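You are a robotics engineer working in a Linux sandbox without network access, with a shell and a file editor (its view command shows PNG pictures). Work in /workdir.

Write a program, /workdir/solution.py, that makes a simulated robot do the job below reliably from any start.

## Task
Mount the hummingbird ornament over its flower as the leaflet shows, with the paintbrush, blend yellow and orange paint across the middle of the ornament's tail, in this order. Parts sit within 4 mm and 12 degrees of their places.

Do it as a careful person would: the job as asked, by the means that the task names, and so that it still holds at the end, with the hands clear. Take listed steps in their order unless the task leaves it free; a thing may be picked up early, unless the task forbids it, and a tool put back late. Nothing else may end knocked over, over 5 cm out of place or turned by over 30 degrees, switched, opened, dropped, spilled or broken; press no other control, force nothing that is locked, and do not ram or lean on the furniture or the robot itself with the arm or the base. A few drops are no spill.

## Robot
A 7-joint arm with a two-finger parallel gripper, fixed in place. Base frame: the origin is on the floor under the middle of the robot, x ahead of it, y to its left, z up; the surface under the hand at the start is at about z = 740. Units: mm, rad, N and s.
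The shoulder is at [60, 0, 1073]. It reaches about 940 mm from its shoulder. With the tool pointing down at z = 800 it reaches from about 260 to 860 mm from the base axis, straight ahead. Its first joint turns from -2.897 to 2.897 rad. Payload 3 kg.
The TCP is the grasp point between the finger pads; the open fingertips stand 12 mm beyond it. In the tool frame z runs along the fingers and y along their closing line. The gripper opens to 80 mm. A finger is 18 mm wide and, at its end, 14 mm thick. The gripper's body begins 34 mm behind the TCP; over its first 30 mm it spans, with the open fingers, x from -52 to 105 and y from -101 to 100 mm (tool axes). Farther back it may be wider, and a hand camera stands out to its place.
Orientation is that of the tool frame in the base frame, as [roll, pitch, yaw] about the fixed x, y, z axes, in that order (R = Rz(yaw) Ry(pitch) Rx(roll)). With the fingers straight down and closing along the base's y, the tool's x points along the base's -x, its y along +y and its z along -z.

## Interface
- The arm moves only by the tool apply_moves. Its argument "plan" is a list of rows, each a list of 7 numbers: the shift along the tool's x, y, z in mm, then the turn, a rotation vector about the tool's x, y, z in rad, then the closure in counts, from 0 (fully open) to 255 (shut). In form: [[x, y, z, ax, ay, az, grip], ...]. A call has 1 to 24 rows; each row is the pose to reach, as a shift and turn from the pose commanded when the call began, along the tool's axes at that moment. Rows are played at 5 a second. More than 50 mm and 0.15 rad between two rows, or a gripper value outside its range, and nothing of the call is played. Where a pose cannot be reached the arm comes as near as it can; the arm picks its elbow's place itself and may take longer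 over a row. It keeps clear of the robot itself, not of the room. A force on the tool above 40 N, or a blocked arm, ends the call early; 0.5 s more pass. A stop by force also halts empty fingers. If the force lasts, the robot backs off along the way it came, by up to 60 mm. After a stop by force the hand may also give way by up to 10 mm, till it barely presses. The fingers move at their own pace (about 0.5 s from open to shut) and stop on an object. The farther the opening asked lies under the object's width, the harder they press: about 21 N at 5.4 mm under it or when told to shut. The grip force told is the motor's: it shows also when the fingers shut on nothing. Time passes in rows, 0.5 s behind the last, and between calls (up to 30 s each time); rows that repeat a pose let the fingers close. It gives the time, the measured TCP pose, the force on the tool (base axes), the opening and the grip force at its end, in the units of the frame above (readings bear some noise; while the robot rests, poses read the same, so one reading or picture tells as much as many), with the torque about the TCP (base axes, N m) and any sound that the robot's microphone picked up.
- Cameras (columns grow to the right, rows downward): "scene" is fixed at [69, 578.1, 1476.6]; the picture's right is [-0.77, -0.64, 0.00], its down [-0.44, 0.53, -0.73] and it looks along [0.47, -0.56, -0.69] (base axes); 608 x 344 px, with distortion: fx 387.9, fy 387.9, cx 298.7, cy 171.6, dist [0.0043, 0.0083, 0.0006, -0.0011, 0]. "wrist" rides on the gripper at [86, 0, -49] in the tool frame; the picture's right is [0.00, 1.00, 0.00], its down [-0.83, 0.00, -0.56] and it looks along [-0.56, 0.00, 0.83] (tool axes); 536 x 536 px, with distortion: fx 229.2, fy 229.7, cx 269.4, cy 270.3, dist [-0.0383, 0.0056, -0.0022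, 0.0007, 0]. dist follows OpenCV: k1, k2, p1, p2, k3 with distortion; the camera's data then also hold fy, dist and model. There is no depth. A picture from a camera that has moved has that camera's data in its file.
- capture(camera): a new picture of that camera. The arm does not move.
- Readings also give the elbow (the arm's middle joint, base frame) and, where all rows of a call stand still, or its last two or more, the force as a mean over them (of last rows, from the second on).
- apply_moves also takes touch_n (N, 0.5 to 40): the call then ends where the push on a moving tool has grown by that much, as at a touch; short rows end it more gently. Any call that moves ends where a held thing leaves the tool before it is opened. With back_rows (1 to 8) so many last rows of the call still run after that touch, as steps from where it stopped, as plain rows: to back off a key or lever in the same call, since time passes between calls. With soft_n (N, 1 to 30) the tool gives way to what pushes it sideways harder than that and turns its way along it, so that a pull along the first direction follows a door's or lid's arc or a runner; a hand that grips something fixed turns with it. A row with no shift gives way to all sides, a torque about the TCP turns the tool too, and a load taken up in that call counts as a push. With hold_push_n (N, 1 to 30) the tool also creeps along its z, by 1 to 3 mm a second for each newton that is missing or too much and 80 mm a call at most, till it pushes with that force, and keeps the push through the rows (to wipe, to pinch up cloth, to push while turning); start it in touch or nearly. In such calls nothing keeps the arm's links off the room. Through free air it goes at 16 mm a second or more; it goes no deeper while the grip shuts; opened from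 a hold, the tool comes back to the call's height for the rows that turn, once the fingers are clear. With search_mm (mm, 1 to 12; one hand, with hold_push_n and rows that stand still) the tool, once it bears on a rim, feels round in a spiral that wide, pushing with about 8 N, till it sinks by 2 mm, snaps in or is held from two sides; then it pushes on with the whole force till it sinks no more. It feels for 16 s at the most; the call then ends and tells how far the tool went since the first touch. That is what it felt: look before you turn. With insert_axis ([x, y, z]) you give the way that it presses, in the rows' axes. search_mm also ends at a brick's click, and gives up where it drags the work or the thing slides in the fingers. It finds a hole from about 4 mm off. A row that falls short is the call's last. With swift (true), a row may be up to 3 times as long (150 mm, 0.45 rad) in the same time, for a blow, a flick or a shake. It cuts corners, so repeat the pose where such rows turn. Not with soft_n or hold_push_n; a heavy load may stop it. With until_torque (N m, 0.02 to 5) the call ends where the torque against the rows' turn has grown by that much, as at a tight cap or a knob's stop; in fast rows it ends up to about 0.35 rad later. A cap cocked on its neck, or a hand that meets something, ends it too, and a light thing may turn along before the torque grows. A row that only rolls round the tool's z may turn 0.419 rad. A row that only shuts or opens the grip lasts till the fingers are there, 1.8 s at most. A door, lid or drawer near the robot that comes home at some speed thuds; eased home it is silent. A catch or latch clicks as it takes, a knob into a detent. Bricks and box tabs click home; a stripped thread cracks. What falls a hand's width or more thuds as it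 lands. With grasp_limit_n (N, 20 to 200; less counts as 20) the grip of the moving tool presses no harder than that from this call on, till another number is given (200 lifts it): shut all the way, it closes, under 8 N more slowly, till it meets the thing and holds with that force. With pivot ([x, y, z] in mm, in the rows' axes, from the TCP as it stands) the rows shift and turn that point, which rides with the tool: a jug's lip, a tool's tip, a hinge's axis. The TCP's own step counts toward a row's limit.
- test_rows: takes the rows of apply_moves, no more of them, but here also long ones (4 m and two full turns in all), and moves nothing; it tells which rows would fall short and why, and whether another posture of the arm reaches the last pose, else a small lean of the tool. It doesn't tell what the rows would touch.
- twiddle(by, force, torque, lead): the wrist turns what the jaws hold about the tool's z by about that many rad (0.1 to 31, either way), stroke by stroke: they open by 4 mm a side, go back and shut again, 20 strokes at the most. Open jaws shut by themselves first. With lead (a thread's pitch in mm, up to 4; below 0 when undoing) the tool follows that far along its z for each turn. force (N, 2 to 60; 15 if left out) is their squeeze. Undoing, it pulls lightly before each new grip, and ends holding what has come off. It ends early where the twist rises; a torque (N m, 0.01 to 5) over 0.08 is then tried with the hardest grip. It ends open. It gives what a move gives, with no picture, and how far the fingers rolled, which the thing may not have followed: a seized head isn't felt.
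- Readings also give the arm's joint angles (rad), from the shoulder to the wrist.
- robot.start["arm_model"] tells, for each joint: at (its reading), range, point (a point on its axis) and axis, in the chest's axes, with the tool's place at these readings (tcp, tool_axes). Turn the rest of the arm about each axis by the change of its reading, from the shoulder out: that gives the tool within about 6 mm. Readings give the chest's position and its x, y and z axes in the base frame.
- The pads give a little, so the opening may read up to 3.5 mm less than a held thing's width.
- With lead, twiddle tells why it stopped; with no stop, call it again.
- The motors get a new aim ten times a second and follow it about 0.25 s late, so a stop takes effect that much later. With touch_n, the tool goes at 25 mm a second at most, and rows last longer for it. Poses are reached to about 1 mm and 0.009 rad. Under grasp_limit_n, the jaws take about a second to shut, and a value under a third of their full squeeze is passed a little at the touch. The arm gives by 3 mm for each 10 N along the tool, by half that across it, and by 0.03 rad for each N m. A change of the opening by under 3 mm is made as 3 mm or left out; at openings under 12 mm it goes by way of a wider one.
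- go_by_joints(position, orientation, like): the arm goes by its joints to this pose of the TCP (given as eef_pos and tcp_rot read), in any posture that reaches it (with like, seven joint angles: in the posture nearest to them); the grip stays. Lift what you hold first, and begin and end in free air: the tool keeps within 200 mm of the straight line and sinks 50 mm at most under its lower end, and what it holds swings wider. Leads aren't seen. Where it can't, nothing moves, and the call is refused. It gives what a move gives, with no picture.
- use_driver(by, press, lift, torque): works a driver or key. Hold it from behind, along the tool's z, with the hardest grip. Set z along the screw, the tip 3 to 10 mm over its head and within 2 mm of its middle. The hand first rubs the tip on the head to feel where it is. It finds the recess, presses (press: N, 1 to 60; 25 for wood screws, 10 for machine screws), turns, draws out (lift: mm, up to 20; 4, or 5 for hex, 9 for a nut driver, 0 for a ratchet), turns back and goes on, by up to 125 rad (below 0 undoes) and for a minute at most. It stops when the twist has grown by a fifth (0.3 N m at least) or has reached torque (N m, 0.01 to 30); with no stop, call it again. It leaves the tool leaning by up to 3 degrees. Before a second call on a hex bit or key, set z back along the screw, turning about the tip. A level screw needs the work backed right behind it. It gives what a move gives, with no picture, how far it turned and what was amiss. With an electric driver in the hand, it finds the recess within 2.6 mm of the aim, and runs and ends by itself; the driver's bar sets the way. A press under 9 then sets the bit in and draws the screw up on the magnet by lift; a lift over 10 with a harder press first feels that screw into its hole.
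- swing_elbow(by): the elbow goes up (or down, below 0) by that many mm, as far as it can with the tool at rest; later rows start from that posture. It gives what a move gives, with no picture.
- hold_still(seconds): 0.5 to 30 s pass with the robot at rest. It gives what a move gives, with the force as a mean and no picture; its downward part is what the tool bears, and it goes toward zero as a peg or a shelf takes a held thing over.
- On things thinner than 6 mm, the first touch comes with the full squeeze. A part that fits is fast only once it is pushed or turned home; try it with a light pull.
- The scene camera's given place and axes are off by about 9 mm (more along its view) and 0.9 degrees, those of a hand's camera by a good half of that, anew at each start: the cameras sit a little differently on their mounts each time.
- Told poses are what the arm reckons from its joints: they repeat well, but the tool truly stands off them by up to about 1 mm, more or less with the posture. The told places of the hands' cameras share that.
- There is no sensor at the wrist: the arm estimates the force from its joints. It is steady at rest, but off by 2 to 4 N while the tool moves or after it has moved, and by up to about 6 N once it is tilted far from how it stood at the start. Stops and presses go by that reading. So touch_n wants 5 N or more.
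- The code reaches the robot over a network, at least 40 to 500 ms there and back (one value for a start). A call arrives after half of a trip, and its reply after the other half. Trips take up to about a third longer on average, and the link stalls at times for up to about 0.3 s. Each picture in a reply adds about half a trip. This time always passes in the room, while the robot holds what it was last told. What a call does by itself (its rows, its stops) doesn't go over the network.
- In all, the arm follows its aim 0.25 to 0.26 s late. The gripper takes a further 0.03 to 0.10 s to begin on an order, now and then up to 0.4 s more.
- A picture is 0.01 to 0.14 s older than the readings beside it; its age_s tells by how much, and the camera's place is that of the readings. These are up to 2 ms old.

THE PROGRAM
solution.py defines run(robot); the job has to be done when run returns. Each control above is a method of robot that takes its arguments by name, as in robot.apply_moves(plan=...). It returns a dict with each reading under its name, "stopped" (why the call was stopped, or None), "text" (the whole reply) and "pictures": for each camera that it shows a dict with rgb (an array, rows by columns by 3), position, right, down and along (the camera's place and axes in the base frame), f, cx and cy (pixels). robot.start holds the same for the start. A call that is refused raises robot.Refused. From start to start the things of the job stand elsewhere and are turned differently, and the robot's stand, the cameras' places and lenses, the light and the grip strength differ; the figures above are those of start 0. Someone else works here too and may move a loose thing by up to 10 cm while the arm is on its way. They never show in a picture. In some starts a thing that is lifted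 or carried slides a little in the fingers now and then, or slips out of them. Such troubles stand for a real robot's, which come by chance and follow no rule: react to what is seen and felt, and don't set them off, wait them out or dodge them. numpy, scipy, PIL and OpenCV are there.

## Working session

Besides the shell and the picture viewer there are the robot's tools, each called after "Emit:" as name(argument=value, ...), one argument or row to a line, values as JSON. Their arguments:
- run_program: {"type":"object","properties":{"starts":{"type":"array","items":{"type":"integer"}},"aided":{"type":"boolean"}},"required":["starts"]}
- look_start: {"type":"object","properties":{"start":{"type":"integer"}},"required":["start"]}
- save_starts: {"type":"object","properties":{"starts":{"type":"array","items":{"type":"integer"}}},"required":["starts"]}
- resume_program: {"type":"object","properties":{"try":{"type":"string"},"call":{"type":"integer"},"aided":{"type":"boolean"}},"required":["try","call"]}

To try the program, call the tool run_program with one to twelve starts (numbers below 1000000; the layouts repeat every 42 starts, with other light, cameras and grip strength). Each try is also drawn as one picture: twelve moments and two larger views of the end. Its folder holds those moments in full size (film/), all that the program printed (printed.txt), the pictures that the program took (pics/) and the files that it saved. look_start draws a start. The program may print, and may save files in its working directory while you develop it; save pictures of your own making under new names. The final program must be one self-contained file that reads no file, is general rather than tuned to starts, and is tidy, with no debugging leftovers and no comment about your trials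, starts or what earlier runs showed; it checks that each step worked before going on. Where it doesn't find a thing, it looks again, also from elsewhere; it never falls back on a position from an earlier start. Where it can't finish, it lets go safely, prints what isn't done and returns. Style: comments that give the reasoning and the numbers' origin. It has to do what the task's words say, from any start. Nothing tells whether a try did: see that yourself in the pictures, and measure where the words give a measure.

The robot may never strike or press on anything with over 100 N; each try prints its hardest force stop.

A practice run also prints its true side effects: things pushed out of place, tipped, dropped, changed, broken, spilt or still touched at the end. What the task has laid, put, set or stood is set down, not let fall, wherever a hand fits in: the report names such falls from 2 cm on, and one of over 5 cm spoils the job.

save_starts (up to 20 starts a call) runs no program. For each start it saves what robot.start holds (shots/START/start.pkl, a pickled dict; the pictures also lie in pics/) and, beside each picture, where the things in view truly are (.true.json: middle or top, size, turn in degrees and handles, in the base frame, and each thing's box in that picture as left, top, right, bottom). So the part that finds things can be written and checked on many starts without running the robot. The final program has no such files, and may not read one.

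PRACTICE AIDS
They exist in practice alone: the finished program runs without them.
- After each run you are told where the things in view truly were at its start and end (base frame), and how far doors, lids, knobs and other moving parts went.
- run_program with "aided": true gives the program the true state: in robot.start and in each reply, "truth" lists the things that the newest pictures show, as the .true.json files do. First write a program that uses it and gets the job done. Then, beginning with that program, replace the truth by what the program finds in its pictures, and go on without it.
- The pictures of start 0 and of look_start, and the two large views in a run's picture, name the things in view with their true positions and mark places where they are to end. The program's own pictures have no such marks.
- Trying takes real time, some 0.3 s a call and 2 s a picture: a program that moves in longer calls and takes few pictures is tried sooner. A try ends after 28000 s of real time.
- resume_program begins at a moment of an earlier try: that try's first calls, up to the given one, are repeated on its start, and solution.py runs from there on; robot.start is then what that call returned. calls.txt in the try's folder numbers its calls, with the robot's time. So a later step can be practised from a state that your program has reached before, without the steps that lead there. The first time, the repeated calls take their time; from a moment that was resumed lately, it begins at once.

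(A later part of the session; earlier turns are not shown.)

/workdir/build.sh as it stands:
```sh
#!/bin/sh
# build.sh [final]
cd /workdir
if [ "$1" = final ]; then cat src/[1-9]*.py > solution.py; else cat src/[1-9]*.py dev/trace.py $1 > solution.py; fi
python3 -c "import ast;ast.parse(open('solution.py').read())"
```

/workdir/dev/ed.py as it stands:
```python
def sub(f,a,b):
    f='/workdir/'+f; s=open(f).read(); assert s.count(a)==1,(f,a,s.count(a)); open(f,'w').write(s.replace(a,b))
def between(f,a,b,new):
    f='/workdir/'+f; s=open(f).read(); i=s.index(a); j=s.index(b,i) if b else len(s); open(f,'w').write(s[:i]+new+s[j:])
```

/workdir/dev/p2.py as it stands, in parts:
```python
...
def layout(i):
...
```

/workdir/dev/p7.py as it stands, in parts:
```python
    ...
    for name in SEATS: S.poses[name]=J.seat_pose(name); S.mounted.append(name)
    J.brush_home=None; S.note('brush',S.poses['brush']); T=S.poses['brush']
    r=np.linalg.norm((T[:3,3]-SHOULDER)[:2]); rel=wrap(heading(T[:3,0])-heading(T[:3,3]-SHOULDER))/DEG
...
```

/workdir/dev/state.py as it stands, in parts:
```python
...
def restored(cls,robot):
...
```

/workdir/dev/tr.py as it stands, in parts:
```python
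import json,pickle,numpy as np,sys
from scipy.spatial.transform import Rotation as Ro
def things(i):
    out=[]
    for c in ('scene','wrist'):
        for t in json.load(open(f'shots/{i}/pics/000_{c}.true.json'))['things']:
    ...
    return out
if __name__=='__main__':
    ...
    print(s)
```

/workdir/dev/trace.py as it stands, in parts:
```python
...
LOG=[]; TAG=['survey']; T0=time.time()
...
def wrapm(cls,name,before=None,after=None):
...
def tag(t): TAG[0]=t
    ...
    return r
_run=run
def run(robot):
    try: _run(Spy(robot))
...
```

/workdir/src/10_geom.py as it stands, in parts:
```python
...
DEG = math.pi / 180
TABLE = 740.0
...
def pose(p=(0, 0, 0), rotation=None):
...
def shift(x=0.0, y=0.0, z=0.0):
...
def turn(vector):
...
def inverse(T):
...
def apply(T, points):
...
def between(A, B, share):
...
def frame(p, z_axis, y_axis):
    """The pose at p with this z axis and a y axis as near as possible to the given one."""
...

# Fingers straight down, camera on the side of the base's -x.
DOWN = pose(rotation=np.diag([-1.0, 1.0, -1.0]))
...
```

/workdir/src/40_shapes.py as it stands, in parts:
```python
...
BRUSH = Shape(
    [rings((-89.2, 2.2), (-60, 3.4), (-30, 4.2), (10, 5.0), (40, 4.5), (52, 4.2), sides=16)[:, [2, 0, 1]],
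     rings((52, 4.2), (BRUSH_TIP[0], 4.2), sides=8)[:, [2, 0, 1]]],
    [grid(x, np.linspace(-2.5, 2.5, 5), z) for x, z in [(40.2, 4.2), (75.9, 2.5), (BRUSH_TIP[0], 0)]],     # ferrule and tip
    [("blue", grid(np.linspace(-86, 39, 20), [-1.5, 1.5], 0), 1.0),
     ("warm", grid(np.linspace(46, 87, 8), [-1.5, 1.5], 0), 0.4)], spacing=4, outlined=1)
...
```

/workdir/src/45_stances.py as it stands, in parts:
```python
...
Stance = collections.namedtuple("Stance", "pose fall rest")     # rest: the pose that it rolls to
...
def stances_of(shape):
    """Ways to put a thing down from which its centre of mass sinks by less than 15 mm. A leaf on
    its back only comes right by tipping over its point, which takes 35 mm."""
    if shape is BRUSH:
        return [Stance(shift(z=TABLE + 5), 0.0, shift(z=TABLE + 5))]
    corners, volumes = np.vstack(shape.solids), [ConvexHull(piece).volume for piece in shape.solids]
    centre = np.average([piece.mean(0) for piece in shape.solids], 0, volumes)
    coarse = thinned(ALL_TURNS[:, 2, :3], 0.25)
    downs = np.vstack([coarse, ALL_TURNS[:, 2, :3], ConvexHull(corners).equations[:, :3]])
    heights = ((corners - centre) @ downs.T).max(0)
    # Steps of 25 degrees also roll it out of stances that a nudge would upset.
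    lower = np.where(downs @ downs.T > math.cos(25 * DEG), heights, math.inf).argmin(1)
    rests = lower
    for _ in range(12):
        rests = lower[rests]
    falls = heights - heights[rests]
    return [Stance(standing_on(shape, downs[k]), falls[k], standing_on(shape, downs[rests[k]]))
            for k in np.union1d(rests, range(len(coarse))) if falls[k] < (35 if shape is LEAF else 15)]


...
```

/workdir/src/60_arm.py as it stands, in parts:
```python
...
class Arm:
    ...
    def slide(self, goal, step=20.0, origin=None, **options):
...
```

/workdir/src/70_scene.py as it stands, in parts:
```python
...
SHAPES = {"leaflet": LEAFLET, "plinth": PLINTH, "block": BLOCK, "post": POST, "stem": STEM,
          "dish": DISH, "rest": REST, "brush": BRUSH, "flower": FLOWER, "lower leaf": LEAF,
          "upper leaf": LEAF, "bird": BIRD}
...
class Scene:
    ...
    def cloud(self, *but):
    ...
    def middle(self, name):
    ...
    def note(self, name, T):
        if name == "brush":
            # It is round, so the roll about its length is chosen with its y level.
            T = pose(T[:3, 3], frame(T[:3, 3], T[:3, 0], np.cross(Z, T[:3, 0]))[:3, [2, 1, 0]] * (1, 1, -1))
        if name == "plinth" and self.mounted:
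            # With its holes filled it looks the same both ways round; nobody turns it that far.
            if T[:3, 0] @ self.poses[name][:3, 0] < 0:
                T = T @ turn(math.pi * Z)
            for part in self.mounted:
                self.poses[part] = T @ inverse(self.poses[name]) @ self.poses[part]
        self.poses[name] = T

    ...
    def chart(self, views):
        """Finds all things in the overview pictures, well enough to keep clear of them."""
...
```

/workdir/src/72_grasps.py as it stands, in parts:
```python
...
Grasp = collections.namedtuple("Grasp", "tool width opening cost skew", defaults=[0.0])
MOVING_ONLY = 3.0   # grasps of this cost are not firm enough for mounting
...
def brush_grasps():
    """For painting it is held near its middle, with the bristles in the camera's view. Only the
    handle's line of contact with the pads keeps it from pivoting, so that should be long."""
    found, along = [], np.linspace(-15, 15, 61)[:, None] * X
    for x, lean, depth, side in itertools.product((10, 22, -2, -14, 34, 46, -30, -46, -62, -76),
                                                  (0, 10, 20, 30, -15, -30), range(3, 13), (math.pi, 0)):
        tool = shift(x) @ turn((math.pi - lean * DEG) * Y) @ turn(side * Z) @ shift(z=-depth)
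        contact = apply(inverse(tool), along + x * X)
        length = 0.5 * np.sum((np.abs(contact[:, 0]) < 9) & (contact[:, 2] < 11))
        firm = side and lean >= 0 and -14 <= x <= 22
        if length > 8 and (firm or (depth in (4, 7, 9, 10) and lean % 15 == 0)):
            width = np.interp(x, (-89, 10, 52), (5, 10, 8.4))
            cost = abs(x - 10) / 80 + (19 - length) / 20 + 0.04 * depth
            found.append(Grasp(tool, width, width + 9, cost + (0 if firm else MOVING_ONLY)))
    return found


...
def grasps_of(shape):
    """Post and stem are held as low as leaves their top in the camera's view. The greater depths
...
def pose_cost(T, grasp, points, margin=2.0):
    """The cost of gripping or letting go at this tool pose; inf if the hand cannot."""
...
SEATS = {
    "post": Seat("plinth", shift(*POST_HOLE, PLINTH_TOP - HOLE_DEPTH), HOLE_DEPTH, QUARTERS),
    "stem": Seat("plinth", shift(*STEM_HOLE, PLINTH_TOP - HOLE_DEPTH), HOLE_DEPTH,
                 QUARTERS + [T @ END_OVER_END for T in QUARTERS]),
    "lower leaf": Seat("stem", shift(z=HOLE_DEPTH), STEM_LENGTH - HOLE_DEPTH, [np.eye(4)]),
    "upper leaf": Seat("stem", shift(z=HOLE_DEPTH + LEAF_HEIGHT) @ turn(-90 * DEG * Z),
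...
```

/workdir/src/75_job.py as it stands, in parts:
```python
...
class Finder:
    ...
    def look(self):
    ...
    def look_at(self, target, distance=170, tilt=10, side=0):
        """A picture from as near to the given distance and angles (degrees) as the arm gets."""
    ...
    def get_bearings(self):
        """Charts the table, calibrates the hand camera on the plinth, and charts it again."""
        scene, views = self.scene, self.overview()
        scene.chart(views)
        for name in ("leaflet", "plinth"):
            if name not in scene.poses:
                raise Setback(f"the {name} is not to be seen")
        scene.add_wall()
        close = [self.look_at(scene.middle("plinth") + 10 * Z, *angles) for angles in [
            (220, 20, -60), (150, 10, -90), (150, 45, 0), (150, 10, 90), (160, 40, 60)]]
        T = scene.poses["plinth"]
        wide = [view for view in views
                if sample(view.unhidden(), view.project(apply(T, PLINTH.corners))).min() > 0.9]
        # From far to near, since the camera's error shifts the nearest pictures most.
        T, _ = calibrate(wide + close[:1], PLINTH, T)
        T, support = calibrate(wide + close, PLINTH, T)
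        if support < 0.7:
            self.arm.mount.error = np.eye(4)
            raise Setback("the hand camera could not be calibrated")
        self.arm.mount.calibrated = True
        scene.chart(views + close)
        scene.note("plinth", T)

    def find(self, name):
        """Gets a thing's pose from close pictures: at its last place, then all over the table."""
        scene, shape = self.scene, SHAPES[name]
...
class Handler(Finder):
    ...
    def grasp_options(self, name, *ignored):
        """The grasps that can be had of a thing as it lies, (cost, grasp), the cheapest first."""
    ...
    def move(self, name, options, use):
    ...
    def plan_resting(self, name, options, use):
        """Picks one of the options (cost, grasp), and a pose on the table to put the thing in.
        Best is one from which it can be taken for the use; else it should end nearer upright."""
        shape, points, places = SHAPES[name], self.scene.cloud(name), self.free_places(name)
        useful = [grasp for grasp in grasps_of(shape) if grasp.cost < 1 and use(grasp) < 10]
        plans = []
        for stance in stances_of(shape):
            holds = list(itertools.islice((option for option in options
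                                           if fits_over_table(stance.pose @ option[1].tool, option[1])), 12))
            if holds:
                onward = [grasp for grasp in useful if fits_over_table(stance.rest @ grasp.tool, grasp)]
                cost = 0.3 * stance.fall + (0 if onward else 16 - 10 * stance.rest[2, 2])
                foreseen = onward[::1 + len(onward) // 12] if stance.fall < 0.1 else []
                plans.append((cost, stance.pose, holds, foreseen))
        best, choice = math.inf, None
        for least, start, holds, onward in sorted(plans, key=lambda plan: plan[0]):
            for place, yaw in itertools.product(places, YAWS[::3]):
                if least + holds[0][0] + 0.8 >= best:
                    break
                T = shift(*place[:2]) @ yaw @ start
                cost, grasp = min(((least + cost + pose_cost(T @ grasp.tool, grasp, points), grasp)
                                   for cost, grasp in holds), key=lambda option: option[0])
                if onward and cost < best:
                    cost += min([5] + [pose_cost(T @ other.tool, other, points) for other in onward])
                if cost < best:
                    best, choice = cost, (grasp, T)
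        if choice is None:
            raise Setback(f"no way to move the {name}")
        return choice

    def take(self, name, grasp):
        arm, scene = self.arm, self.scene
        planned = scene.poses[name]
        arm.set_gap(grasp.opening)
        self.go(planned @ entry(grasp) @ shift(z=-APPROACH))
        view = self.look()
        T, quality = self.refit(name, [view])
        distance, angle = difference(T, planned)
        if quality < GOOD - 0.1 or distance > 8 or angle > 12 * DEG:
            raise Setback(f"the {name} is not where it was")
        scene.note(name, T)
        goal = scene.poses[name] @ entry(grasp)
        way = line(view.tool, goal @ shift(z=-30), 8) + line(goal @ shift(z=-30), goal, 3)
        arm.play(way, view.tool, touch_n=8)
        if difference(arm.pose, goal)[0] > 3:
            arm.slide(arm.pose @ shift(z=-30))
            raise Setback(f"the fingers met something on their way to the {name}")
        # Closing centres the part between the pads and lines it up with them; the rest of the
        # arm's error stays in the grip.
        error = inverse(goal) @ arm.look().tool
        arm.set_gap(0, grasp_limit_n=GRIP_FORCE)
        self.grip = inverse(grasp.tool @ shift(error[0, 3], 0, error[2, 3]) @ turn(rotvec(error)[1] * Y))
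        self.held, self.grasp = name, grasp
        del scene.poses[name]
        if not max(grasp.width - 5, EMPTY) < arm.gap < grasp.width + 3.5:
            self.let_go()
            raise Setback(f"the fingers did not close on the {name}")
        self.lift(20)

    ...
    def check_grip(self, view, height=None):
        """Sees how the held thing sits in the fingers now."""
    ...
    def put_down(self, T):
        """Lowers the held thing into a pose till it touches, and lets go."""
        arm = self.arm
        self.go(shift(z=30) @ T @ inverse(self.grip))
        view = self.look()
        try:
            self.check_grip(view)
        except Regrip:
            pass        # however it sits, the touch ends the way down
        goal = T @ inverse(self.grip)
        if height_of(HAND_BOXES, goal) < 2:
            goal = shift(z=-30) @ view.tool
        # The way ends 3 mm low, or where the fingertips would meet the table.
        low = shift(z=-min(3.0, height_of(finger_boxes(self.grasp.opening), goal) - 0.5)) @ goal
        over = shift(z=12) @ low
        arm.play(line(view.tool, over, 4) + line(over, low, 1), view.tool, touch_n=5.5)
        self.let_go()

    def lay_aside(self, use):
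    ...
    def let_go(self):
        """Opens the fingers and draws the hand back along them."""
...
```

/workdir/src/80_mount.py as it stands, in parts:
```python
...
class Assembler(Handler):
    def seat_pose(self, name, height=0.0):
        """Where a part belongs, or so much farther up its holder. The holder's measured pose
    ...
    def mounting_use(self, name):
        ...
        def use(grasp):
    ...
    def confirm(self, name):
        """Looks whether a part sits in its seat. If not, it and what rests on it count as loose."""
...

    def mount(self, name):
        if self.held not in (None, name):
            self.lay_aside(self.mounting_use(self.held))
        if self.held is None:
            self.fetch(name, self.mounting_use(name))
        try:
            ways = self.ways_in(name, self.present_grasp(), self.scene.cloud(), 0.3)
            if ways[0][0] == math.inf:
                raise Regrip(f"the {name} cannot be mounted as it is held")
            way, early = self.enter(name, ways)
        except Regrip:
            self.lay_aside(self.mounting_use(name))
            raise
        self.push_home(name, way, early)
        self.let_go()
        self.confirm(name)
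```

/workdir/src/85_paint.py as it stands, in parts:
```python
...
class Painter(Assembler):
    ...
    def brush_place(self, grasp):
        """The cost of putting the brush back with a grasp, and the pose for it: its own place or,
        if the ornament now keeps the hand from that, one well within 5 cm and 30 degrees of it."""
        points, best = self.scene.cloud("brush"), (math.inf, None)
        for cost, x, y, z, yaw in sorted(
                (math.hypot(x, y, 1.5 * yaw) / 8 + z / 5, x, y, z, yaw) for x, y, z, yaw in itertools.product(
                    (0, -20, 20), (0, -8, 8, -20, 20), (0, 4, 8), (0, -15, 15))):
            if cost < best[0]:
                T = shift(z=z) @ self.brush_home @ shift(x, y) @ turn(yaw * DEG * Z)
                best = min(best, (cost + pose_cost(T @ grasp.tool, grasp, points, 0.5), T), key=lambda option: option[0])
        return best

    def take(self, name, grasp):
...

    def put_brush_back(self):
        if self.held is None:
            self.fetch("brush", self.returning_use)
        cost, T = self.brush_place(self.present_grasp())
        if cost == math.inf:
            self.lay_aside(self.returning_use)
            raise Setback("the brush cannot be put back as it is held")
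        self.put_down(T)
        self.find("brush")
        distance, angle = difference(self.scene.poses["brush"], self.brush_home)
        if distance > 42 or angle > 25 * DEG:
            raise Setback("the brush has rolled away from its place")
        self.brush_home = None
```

```bash
cd /workdir; cat > /tmp/q.py <<'EOF'
import sys; sys.argv=['x']
exec(open('/workdir/dev/p2.py').read())
J=layout(30); S=J.scene
for name in SEATS: S.poses[name]=J.seat_pose(name); S.mounted.append(name)
S.note('brush',S.poses['brush']); T=S.poses['brush']
for n in S.poses: P=apply(inverse(T)@S.poses[n],SHAPES[n].cloud); print(n,P.min(0).round(),P.max(0).round())
along=np.linspace(-15, 15, 61)[:, None] * X
for tilt in (0,5):
  T2=T@turn(tilt*DEG*Y); pts=S.cloud('brush'); ok=[]
  for x,lean,depth,side,roll in itertools.product((10,22,-2,-14,34,46,60,-30,-46,-62,-76),(0,15,30,45,60,-15,-30,-45,-60),range(0,13),(math.pi,0),(0,-8,8,-16,16)):
    tool=shift(x)@turn(roll*DEG*X)@turn((math.pi-lean*DEG)*Y)@turn(side*Z)@shift(z=-depth)
    c=apply(inverse(tool),along+x*X); length=0.5*np.sum((np.abs(c[:,0])<9)&(c[:,2]<11))
    if length>8:
        w=np.interp(x,(-89,10,52),(5,10,8.4)); k=pose_cost(T2@tool,Grasp(tool,w,w+9,0),pts)
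        if k<math.inf: ok.append((x,lean,depth,round(side),roll,round(k,1)))
  print(tilt,len(ok),ok[:40])
EOF
python3 /tmp/q.py
```

```text
plinth [-75.  46.  -8.] [107. 189.  12.]
block [ -4. 201.  -8.] [143. 406.  10.]
post [-23. 126.  -4.] [ -6. 144.  86.]
stem [37. 93. -4.] [ 47. 103.  64.]
dish [-162. -107.   -8.] [-37.  18.   1.]
brush [-89.  -5.  -5.] [90.  5.  5.]
flower [20. 77. 52.] [ 63. 120.  83.]
lower leaf [32. 75. 12.] [ 88. 108.  25.]
upper leaf [18. 52. 25.] [ 52. 108.  38.]
bird [-49.  87.  68.] [ 33. 173. 135.]
0 4 [(-14, 15, 11, 0, 8, np.float64(1.0)), (60, -30, 9, 0, 0, 0.3), (60, -30, 10, 0, 0, 0.3), (60, -30, 11, 0, 0, 0.4)]
5 29 [(10, 45, 12, 3, 0, np.float64(13.2)), (-2, 45, 10, 3, 0, np.float64(13.3)), (-2, 45, 11, 3, 0, np.float64(13.3)), (-2, 45, 12, 3, 0, np.float64(13.2)), (-30, 0, 9, 0, 16, np.float64(0.3)), (-30, 0, 10, 0, 16, np.float64(0.3)), (-30, 15, 7, 0, 8, np.float64(0.9)), (-30, 15, 8, 0, 8, np.float64(0.9)), (-30, 15, 9, 0, 8, np.float64(0.9)), (-30, 15, 10, 0, 8, np.float64(0.9)), (-30, 15, 11, 0, 8, np.float64(0.9)), (-62, 15, 10, 0, 8, np.float64(1.0)), (-62, 15, 11, 0, 8, np.float64(1.0)), (-62, 30, 12, 3, 8, np.float64(11.6)), (-62, 30, 12, 0, 8, np.float64(11.6)), (-76, 0, 8, 0, 8, np.float64(0.3)), (-76, 0, 9, 0, 8, np.float64(0.3)), (-76, 0, 10, 0, 8, np.float64(0.2)), (-76, 0, 10, 0, 16, np.float64(0.3)), (-76, 15, 9, 0, 8, np.float64(1.1)), (-76, 15, 10, 0, 8, np.float64(1.0)), (-76, 15, 10, 0, 16, np.float64(0.5)), (-76, 15, 11, 0, 8, np.float64(0.9)), (-76, 15, 11, 0, 16, np.float64(0.5)), (-76, 30, 10, 3, 8, np.float64(11.6)), (-76, 30, 10, 0, 8, np.float64(11.6)), (-76, 30, 11, 3, 8, np.float64(11.5)), (-76, 30, 11, 0, 8, np.float64(11.5)), (-76, 45, 12, 3, 8, np.float64(1.7))]
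```

Emit:
look_start(
  start=30,
)

```text
time_s: 0.0
eef_pos: [400.2, 224.1, 1032.5]
tcp_rot: [3.141, 0.0, -3.141]
contact_force: [0.0, 0.0, 0.0]
ft_torque: [0.0, 0.0, 0.0]
finger_gap: 79.9
gripper_force: 0.1
joint angles: [0.579, -0.38, 0.002, 2.576, 0.002, 0.946, 0.581]
elbow: [26.1, -21.9, 1397.0]
chest position: [0.0, 0.0, 1072.9]
chest axes: [[1.0, 0.0, 0.0], [0.0, 1.0, 0.0], [0.0, 0.0, 1.0]]
pictures: runs/019_start30/pics/000_scene.png, runs/019_start30/pics/000_wrist.png
```

View /workdir/runs/019_start30/pics/000_scene.png

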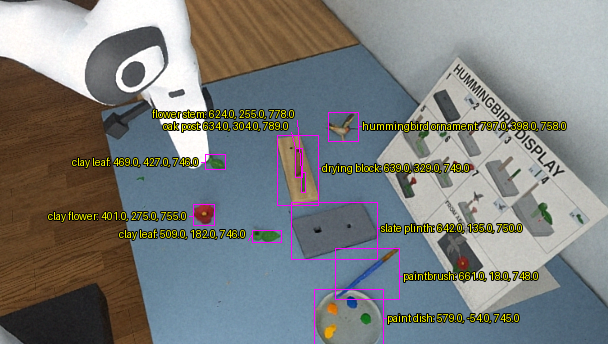

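```bash
cd /workdir; cat > /tmp/e.py <<'EOF'
exec(open('/workdir/dev/ed.py').read())
sub('src/72_grasps.py','''            found.append(Grasp(tool, width, width + 9, cost + (0 if firm else MOVING_ONLY)))
''','''            found += [Grasp(turn(roll * DEG * X) @ tool, width, width + 9, cost + abs(roll) / 25 + MOVING_ONLY * (not firm))
                      for roll in (0, -12, 12)]
''')
sub('src/10_geom.py','''# Fingers straight down''','''def rolled(T, y_axis):
    """A pose turned about its x, till its y is as near as possible to the given axis."""
    return frame(T[:3, 3], T[:3, 0], y_axis) @ turn(-90 * DEG * Y)


# Fingers straight down''')
sub('src/70_scene.py',"T = pose(T[:3, 3], frame(T[:3, 3], T[:3, 0], np.cross(Z, T[:3, 0]))[:3, [2, 1, 0]] * (1, 1, -1))","T = rolled(T, np.cross(Z, T[:3, 0]))")
f='src/85_paint.py'
sub(f,"@ inverse(self.grip))\n\n    def hover","@ inverse(rolled(self.grip, -Y)))\n\n    def hover")
between(f,"        for cost, x, y, z, yaw in sorted(","        return best\n",'''        for (x, y, yaw), z in itertools.product([(0, 0, 0), (0, -8, 0), (0, 8, 0), (0, -20, 0), (0, 20, 0), (-20, 0, 0),
                                                 (20, 0, 0), (0, 0, -15), (0, 0, 15)], (0, 6)):
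            cost, T = math.hypot(x, y, yaw) / 8 + z / 5, shift(z=z) @ self.brush_home @ shift(x, y) @ turn(yaw * DEG * Z)
            if cost < best[0]:
                best = min(best, (cost + pose_cost(T @ grasp.tool, grasp, points, 0.5), T), key=lambda option: option[0])
''')
sub('src/75_job.py','''        useful = [grasp for grasp in grasps_of(shape) if grasp.cost < 1 and use(grasp) < 10]
''','''        useful = ([grasp for grasp in grasps_of(shape) if grasp.cost < 1 and use(grasp) < 10]
                  or [grasp for grasp in grasps_of(shape) if grasp.cost >= 1 and use(grasp) < 10])
''')
sub('dev/p7.py',"    J.brush_home=None; S.note","    if i==30: S.poses['brush']=S.poses['brush']@turn(5*DEG*Y)\n    J.brush_home=None; S.note")
EOF
python3 /tmp/e.py; ./build.sh; python3 - <<'EOF'
exec(open('/workdir/dev/ld.py').read())
T=turn((0.3,0.2,1.0)); print(rolled(T,np.cross(Z,T[:3,0])), pose(T[:3, 3], frame(T[:3, 3], T[:3, 0], np.cross(Z, T[:3, 0]))[:3, [2, 1, 0]] * (1, 1, -1)))
g=grasps_of(BRUSH)[0]; print(inverse(g.tool), rolled(inverse(g.tool),-Y))
EOF
(python3 dev/p7.py "[30,33,36,7,15]" > /tmp/a.txt 2>&1 & python3 dev/p7.py "[0,3,10,35]" > /tmp/b.txt 2>&1; wait); cat /tmp/a.txt /tmp/b.txt
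```

```text
[[ 0.53 -0.85  0.01  0.  ]
 [ 0.85  0.53  0.02  0.  ]
 [-0.03  0.    1.    0.  ]
 [ 0.    0.    0.    1.  ]] [[ 0.53 -0.85  0.01  0.  ]
 [ 0.85  0.53  0.02  0.  ]
 [-0.03  0.    1.    0.  ]
 [ 0.    0.    0.    1.  ]]
[[  1.   0.   0. -10.]
 [  0.  -1.   0.  -0.]
 [  0.   0.  -1.   3.]
 [  0.   0.   0.   1.]] [[  1.   0.   0. -10.]
 [  0.  -1.   0.  -0.]
 [  0.   0.  -1.   3.]
 [  0.   0.   0.   1.]]
1287
30 r601 rel15 z748 | FAIL no way to move the brush 1s
33 r568 rel168 z745 | TAKE[22.0, 0.0, 9.0] c3.6 | PUT 366mm 161d | TAKE[22.0, 0.0, 8.0] c0.5 | s0.0 | s0.0 | [0.9, 0.0, -0.5] s0.0 | PUT 0mm 0d 2s
36 r417 rel96 z745 | TAKE[49.0, 0.0, 10.0] c4.2 | PUT 587mm 79d | TAKE[18.0, 0.0, 10.0] c1.1 | s0.1 | s0.1 | [-0.7, -0.0, -0.7] s0.2 | PUT 8mm 0d 2s
7 r467 rel68 z745 | TAKE[-18.0, 0.0, 10.0] c1.2 | s0.0 | s0.0 | [-0.7, 0.0, -0.7] s0.0 | PUT 0mm 0d 2s
15 r434 rel50 z745 | TAKE[-6.0, 0.0, 10.0] c1.1 | s0.0 | s0.3 | [0.8, -0.3, -0.5] s0.2 | PUT 0mm 0d 2s
1287
0 r589 rel-125 z753 | TAKE[10.0, 0.0, 10.0] c0.5 | s0.0 | s0.1 | [0.8, 0.0, -0.6] s0.1 | PUT 0mm 0d 3s
3 r583 rel21 z745 | TAKE[-2.0, 0.0, 8.0] c0.5 | s0.0 | s0.1 | [-0.7, -0.0, -0.7] s0.0 | PUT 0mm 0d 1s
10 r487 rel56 z753 | TAKE[-7.0, 0.0, 9.0] c0.9 | s0.4 | s0.5 | [0.8, -0.0, -0.6] s0.0 | PUT 0mm 0d 4s
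35 r537 rel13 z745 | TAKE[-2.0, 0.0, 8.0] c0.5 | s0.0 | s0.1 | [0.8, 0.0, -0.6] s0.1 | PUT 0mm 0d 1s
```

```bash
cd /workdir; cat > /tmp/e.py <<'EOF'
exec(open('/workdir/dev/ed.py').read())
sub('src/45_stances.py',"        return [Stance(shift(z=TABLE + 5), 0.0, shift(z=TABLE + 5))]\n",
"""        return [Stance(shift(z=TABLE + 5 + fall) @ turn(roll * DEG * X), fall, shift(z=TABLE + 5))
                for fall in (0, 3, 7) for roll in (0, -12, 12)]
""")
EOF
python3 /tmp/e.py; ./build.sh;(python3 dev/p7.py "[30]" > /tmp/a.txt 2>&1 & python3 dev/p7.py "[33,36]" > /tmp/b.txt 2>&1; wait); cat /tmp/a.txt /tmp/b.txt
```

```text
1287
30 r601 rel15 z748 | TAKE[-14.0, -2.0, 10.0] c4.3 | PUT 442mm 14d | TAKE[-14.0, 0.0, 5.0] c0.6 | s0.0 | s0.0 | [0.8, -0.0, -0.6] s0.0 | PUT 20mm 0d 5s
1287
33 r568 rel168 z745 | TAKE[22.0, 0.0, 9.0] c3.6 | PUT 366mm 161d | TAKE[22.0, 0.0, 8.0] c0.5 | s0.0 | s0.0 | [0.9, 0.0, -0.5] s0.0 | PUT 0mm 0d 2s
36 r417 rel96 z745 | TAKE[49.0, 0.0, 10.0] c4.2 | PUT 587mm 79d | TAKE[18.0, 0.0, 10.0] c1.1 | s0.1 | s0.1 | [-0.7, -0.0, -0.7] s0.2 | PUT 8mm 0d 2s
```

```bash
cd /workdir; cat > src/90_run.py <<'EOF'


# ---------------------------------------------------------------------------------------------
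# The job
# ---------------------------------------------------------------------------------------------

PATIENCE = 10       # setbacks that one step may have


class Job(Painter):
    def wanting(self):
        """What is still to be done, in its order, as {description: step}."""
        steps = {} if self.arm.mount.calibrated else {"find the things": self.get_bearings}
        for name in SEATS:
            if name not in self.scene.mounted:
                steps[f"mount the {name}"] = functools.partial(self.mount, name)
        for colour in self.unpainted:
            steps[f"paint the tail {colour}"] = functools.partial(self.paint, colour)
        if self.brush_home is not None:
            steps["put the brush back"] = self.put_brush_back
        steps["check the ornament"] = self.inspect
        return steps

    def inspect(self):
        """Flower and bird are on top, so whatever has upset the ornament shows in them."""
        self.confirm("flower")
        self.confirm("bird")
        self.stand_clear()

    def stand_clear(self):
        self.look_at(self.scene.middle("plinth"), 380, 20)

    def work(self):
        """Takes the steps till the last has succeeded (True) or one has failed too often."""
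        setbacks = collections.Counter()
        while max(setbacks.values(), default=0) < PATIENCE:
            description, step = next(iter(self.wanting().items()))
            trouble = self.attempt(step)
            if trouble is not None:
                print(f"Could not {description}: {trouble}.")
                setbacks[description] += 1
                self.attempt(self.take_stock)
            elif step == self.inspect:
                return True
        return False

    @staticmethod
    def attempt(step):
        """Returns what went wrong, if anything. Nothing may end the program with a part in hand."""
        try:
            step()
        except Exception as trouble:
            return trouble
        return None

    def set_down_below(self):
        self.arm.slide(shift(z=TABLE - self.arm.pose[2, 3]) @ self.arm.pose, 3, touch_n=6)
        self.let_go()

    def give_up(self):
        """Puts down what is held, in the best way that works, and takes the hand away."""
        for way in [self.put_brush_back] * (self.held == "brush") + [
                lambda: self.lay_aside(lambda grasp: 0.0), self.set_down_below]:
            if self.held is not None:
                self.attempt(way)
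        self.attempt(self.stand_clear)


def run(robot):
    job = Job(robot)
    if job.work():
        print("The ornament is mounted and its tail painted.")
    else:
        job.give_up()
        print("Not done:", "; ".join(job.wanting()))
EOF
cat > /tmp/e.py <<'EOF'
exec(open('/workdir/dev/ed.py').read())
sub('src/75_job.py','''        self.arm.mount.calibrated = True
        scene.chart(views + close)
        scene.note("plinth", T)
''','''        self.arm.mount.calibrated = True
        leaflet = scene.poses["leaflet"]
        scene.chart(views + close)
        scene.poses.setdefault("leaflet", leaflet)
        scene.note("plinth", T)
''')
sub('src/80_mount.py','''    def mount(self, name):
        if self.held not in (None, name):
            self.lay_aside(self.mounting_use(self.held))
        if self.held is None:
''','''    def take_off(self, name):
        options = self.grasp_options(name)
        self.scene.mounted.remove(name)
        self.move(name, options, self.mounting_use(name))

    def mount(self, name):
        if self.held not in (None, name):
            self.lay_aside(self.mounting_use(self.held))
        order = list(SEATS)
        if self.held is None:
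            # If it has come off again, the later parts are in the hand's way.
            for later in order[:order.index(name):-1]:
                if later in self.scene.mounted:
                    self.take_off(later)
''')
f='src/85_paint.py'
sub(f,'''        view = self.look()
        self.check_grip(view)
        return view
''','''        view = self.look()
        try:
            self.check_grip(view)
        except Regrip:
            self.lay_aside(self.painting_use)
            raise
        return view
''')
sub(f,'''    def put_brush_back(self):''','''    def mount(self, name):
        if self.held == "brush":
            self.put_brush_back()
        super().mount(name)

    def put_brush_back(self):''')
sub('dev/trace.py',"_run=run\n","""import traceback
def _attempt(step):
    try: step()
    except Setback as e: return e
    except Exception as e: print('CRASH',traceback.format_exc()[-900:]); return e
Job.attempt=staticmethod(_attempt)
def _tail(s,*a):
    if a and s.held: return
    tag('end')
    for ang in [(100,15,0)]: s.look_at(apply(s.scene.poses['bird'],(-24,0,36)),*ang)
    print('TAILPIC',len(LOG)-1)
wrapm(Job,'stand_clear',before=lambda s: 'bird' in s.scene.mounted and _tail(s))
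_run=run
""")
EOF
python3 /tmp/e.py; ./build.sh "dev/state.py dev/x2.py"; cat > dev/x2.py <<'EOF'

def _run(robot):
    job=restored(Job,robot)
    print(job.work())
EOF
./build.sh "dev/state.py dev/x2.py"; sed -n '/def mount/,$p' src/80_mount.py
```

```text
    def mounting_use(self, name):
        points, costs = self.scene.cloud(name), {}

        def use(grasp):
            key = grasp.tool.tobytes()
            if key not in costs:
                costs[key] = self.ways_in(name, grasp, points)[0][0] if grasp.cost < MOVING_ONLY else math.inf
            return costs[key]

        return use

    def sight(self, name, views, T, spread, starts):
        """Fits a thing near a pose; returns its pose and the share of its outline that is seen.

        Parallel edges are easily taken for each other, so the fit is begun from several sides:
        from the pose itself, and from each of the starts (changes of it) both ways."""
        hiding = self.scene.known(name) + self.load(views[-1])
        fits = [fit(views, SHAPES[name], T, spread, T, hiding, (4, 3, 2, 2), start)
                for start in [np.zeros(6), *starts, *np.negative(starts)]]
        return max([(fits[0][0], fits[0][1] + 0.04)] + fits[1:], key=lambda option: option[1])

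    def sight_plinth(self, view):
        T, support = self.sight("plinth", [view], self.scene.poses["plinth"], (2, 2, 0, 0, 0, 0.03), 4 * np.eye(6)[:2])
        if support > 0.6:
            self.scene.note("plinth", T)
        return support > 0.6

    def sight_holder(self, name, view):
        """Updates plinth and holder from the picture that also shows the held part, so that the
        camera's remaining error is the same for both. False if the holder's top is not seen."""
        scene, holder = self.scene, SEATS[name].holder
        if not self.sight_plinth(view):
            self.find("plinth")
            raise Setback("the plinth was not where it had been")
        if holder == "plinth":
            return True
        whole = in_sight(view, apply(scene.poses[holder], SHAPES[holder].marks[-1]), self.load(view)).all()
        if whole:
            # Post and stem have 1 mm of play in holes 16 mm deep, so they may lean by 3.5 degrees.
            T, support = self.sight(holder, [view], self.seat_pose(holder), (0.5, 0.5, 0, 0.03, 0.03, 0.05),
                                    0.04 * np.eye(6)[3:5])
        else:
            T, support = self.sight(holder, [view], scene.poses[holder], (0.3, 0.3, 0, 0.008, 0.008, 0.02), [])
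        if support > 0.6:
            scene.poses[holder] = T
        return whole and support > 0.6

    def approach(self, name, way):
        """Stops high up and to one side, where the held part cannot hide its holder."""
        high, room = self.tool_at(name, way, SEATS[name].travel + 45), self.room()
        aside = unit(np.cross(Z, apply(high, self.arm.mount.told[:3, 3]) - high[:3, 3]))
        self.go(max((pose(side * aside) @ high for side in (35, -35)), key=lambda T: min(room(T), 30) - strain(T)))
        view = self.look()
        self.check_grip(view)
        if not self.sight_holder(name, view):
            self.confirm(SEATS[name].holder)
        self.go(self.tool_at(name, way, SEATS[name].travel + HOVER + 5))

    def align(self, name, way):
        """Brings the held part over the mouth of its seat; returns the tool's pose."""
        for _ in range(5):
            view = self.look()
            self.check_grip(view)
            self.sight_holder(name, view)
            goal = self.tool_at(name, way, SEATS[name].travel + HOVER)
            distance, angle = difference(view.tool @ self.grip, goal @ self.grip)
            if distance < 1.2 and angle < 1.5 * DEG:
                return view.tool
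            if min(map(self.room(), line(view.tool, goal, 8))) < 2:
                raise Regrip(f"the {name} has turned too far in the fingers")
            self.arm.slide(goal, 4, view.tool)
        raise Setback(f"the {name} could not be lined up")

    def try_mouth(self, name, way, offset, origin):
        """Lowers the part through the mouth of its seat. If it meets the rim, it comes back up
        and the height of that touch is returned."""
        arm, travel = self.arm, SEATS[name].travel
        over, inside = (pose(offset) @ self.tool_at(name, way, travel + h) for h in (3, -8))
        # At 0.8 mm a row, the arm's lag adds only some 3 N to a touch.
        arm.play(line(origin, over, 2.5, 0.06) + line(over, inside, 0.8), origin, touch_n=6)
        if arm.gap < EMPTY:
            raise Setback(f"the {name} has slipped out")
        height = self.height_over_seat(name, way) - travel
        if height < -6.5:       # more than a picture misjudges the height by
            return None
        arm.slide(shift(z=3 - min(height, 0)) @ arm.pose, 1.5)
        return height

    def enter(self, name, ways):
        """Finds the seat's mouth by eye, and where that misses, by feel; returns the way that fits."""
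        arm, travel = self.arm, SEATS[name].travel
        self.approach(name, ways[0][1])
        for offsets in (TRIES[:1], TRIES[:5], TRIES[5:13]):
            for _, way, early in ways:
                origin = self.align(name, way)
                for offset in offsets:
                    sight = turn(heading(apply(origin, arm.mount.told[:3, 3]) - origin[:3, 3]) * Z)
                    touch = self.try_mouth(name, way, apply(sight, offset), origin)
                    if touch is None:
                        return way, early
                    view = arm.look()
                    origin = view.tool
                    # The touch tells how far from the camera the part is, which no picture does.
                    felt = (arm.pose @ self.grip)[2, 3] - touch if abs(touch) < 4.5 else None
                    self.check_grip(view, felt if len(offsets) == 1 else None)
                arm.slide(shift(z=HOVER - 3) @ arm.pose, 4)
        raise Regrip(f"the {name} does not find its seat")

    def push_home(self, name, way, early):
        """Down along the holder, which now guides the part: till it bears, or to the release height."""
        for force in (7, 12):
            left = self.height_over_seat(name, way)
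            if left > early + 2.5:
                down = self.seat_pose(name, early or -4)[:3, 3] - self.seat_pose(name, left)[:3, 3]
                self.arm.slide(pose(down) @ self.arm.pose, 1.5, touch_n=force)
        engaged = SEATS[name].travel - self.height_over_seat(name, way)
        if engaged < min(9.0, 0.65 * SEATS[name].travel):
            self.lift(engaged + 5)      # let go here, it might topple
            raise Setback(f"the {name} does not go down into its seat")

    def confirm(self, name):
        """Looks whether a part sits in its seat. If not, it and what rests on it count as loose."""
        scene, views, T, support = self.scene, [], None, 0.0
        for side in (None, 70, -70, 0, 120):
            view = (self.look() if side is None else
                    self.look_at(apply(self.seat_pose(name), SHAPES[name].middle), 150, 50, side))
            if not self.sight_plinth(view):
                if side is not None:
                    self.find("plinth")     # someone may have moved it
                    views = []
                continue
            views.append(view)
            T, support = self.sight(name, views, self.seat_pose(name), (1, 1, 3, 0.05, 0.05, 0.1), 2 * np.eye(6)[:3])
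            distance, angle = difference(T, self.seat_pose(name))
            # The task's 4 mm and 12 degrees, less what one picture, or several, may be off.
            if support > 0.6 and distance < 2.5 + 0.3 * len(views) and angle < (8 + 0.7 * len(views)) * DEG:
                scene.poses[name] = self.seat_pose(name)
                scene.mounted += [name] * (name not in scene.mounted)
                return
        scene.poses[name] = T if support > 0.6 else self.seat_pose(name)
        scene.mounted = [part for part in scene.mounted if name not in (part, SEATS[part].holder)]
        raise Setback(f"the {name} does not sit in its place")

    def take_off(self, name):
        options = self.grasp_options(name)
        self.scene.mounted.remove(name)
        self.move(name, options, self.mounting_use(name))

    def mount(self, name):
        if self.held not in (None, name):
            self.lay_aside(self.mounting_use(self.held))
        order = list(SEATS)
        if self.held is None:
            # If it has come off again, the later parts are in the hand's way.
            for later in order[:order.index(name):-1]:
                if later in self.scene.mounted:
                    self.take_off(later)
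            self.fetch(name, self.mounting_use(name))
        try:
            ways = self.ways_in(name, self.present_grasp(), self.scene.cloud(), 0.3)
            if ways[0][0] == math.inf:
                raise Regrip(f"the {name} cannot be mounted as it is held")
            way, early = self.enter(name, ways)
        except Regrip:
            self.lay_aside(self.mounting_use(name))
            raise
        self.push_home(name, way, early)
        self.let_go()
        self.confirm(name)
```

Emit:
resume_program(
  try="014_start0",
  call=308,
  aided=true,
)

```text
start 0: the program ran to its end; ended at 1088 s after 175 calls; force stops 0; side effects: none; picture: runs/020_start0/film.png
truly, at the start (base frame, mm): slate plinth middle [620.0, 14.0, 750.0], turned -92.0 degrees; oak post middle [649.0, 235.0, 789.0], turned -70.0 degrees; flower stem middle [666.0, 188.0, 778.0], turned -70.0 degrees; clay leaf middle [510.0, 130.0, 746.0], turned 104.0 degrees; clay leaf middle [369.0, 218.0, 746.0], turned -167.0 degrees; clay flower middle [505.0, 429.0, 755.0], turned 115.0 degrees; hummingbird ornament middle [388.0, 13.0, 758.0], turned 173.0 degrees; paintbrush middle [610.0, -210.0, 753.0], turned -146.0 degrees; paint dish middle [588.0, -168.0, 745.0], turned 4.0 degrees; brush rest middle [570.0, -280.0, 750.0], turned 0.0 degrees
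truly, at the end (base frame, mm): slate plinth middle [620.0, 14.0, 750.0], turned -92.0 degrees; oak post middle [626.0, 49.0, 789.0], turned -92.0 degrees; flower stem middle [611.0, -17.0, 778.0], turned 175.0 degrees; clay leaf middle [590.0, -15.0, 778.0], turned 175.0 degrees; clay leaf middle [610.0, -38.0, 766.0], turned -92.0 degrees; clay flower middle [610.0, -17.0, 815.0], turned -8.0 degrees; hummingbird ornament middle [628.0, 41.0, 849.0], turned -91.0 degrees; paintbrush middle [561.0, 76.0, 925.0], turned 10.0 degrees; drying block middle [640.0, 258.0, 749.0], turned -70.0 degrees; leaflet middle [848.0, 136.0, 873.0], turned -93.0 degrees; paint dish middle [586.0, -164.0, 745.0], turned 3.0 degrees; brush rest middle [570.0, -280.0, 750.0], turned 0.0 degrees
 0.3 truth d[-0.4, 0.8, 1.3] yaw1.0 tilt39 z[865.0, 986.0] 
    sight bird p46 0.58 [0.26, -0.57, 0.15] [-0.6, -0.5, 0.1] 
    grip p47 q0.76 [-0.5, 0.3] 2.3 truth d[-0.5, 0.6, 0.3] yaw0.0 tilt37 z[866.0, 983.0] 
    sight bird p47 0.58 [-0.08, -0.43, 0.32] [-0.4, -0.7, 0.1] 
0:1.76 -3:1.75 3:2.28 -6:1.69 6:2.84 -8.5:1.16 8.5:2.51
PAINT orange # 130
  hover #131 brush dir in face [0.84, -0.15, -0.53] strain 0.1
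    grip p48 q0.63 [0.0, -0.1] -0.1 truth d[0.0, 0.4, 1.3] yaw-1.0 tilt32 z[755.0, 858.0] 
    grip p49 q0.64 [-0.3, -0.2] 1.0 truth d[-0.3, 0.8, 1.2] yaw0.0 tilt31 z[757.0, 856.0] 
  hover #137 brush dir in face [0.04, 0.76, -0.65] strain 0.0
    grip p50 q0.65 [0.0, 0.0] -0.1 truth d[0.4, 0.3, 0.4] yaw10.0 tilt39 z[864.0, 985.0] 
    sight bird p50 0.55 [-0.16, -0.43, 0.12] [-0.5, -0.5, -0.0] 
    grip p51 q0.65 [-0.6, 0.3] 4.2 truth d[-0.4, 0.2, 0.8] yaw10.0 tilt36 z[868.0, 980.0] 
    sight bird p51 0.58 [-0.15, -0.76, 0.28] [-0.3, -0.7, 0.1] 
0:1.80 -4.2:2.52 4.2:2.15 -8.4:0.41 8.4:0.63 0:1.22 -5.5:1.03 5.5:0.33
  hover #152 brush dir in face [-0.89, -0.16, -0.42] strain 0.5
    grip p52 q0.60 [-1.5, 0.7] 0.4 truth d[0.3, 1.8, 0.0] yaw-160.0 tilt25 z[756.0, 840.0] 
    grip p53 q0.57 [-0.6, -0.1] 0.8 truth d[0.4, 1.2, 0.8] yaw-160.0 tilt23 z[757.0, 837.0] 
  hover #159 brush dir in face [0.04, 0.76, -0.65] strain 0.0
    grip p54 q0.74 [0.0, -0.3] -0.1 truth d[0.0, -0.1, 1.2] yaw10.0 tilt39 z[865.0, 986.0] 
    sight bird p54 0.66 [0.2, -0.53, 0.18] [-0.3, -0.5, 0.1] 
5.5:-0.87
    grip p55 q0.67 [-0.4, 0.3] 1.6 truth d[-0.7, -0.1, 0.3] yaw11.0 tilt38 z[866.0, 983.0] 
    sight bird p55 0.61 [0.06, -0.49, 0.3] [-0.4, -0.6, 0.3] 
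5.5:-0.69
Could not paint the tail orange: the brush cannot get there.
PAINT orange # 165
Could not paint the tail orange: the brush cannot get there.
PAINT orange # 166
Could not paint the tail orange: the brush cannot get there.
PAINT orange # 167
Could not paint the tail orange: the brush cannot get there.
PAINT orange # 168
Could not paint the tail orange: the brush cannot get there.
PAINT orange # 169
Could not paint the tail orange: the brush cannot get there.
PAINT orange # 170
Could not paint the tail orange: the brush cannot get there.
PAINT orange # 171
Could not paint the tail orange: the brush cannot get there.
PAINT orange # 172
Could not paint the tail orange: the brush cannot get there.
PAINT orange # 173
Could not paint the tail orange: the brush cannot get there.
False
pictures 56 real 770 robot 1087.9
```

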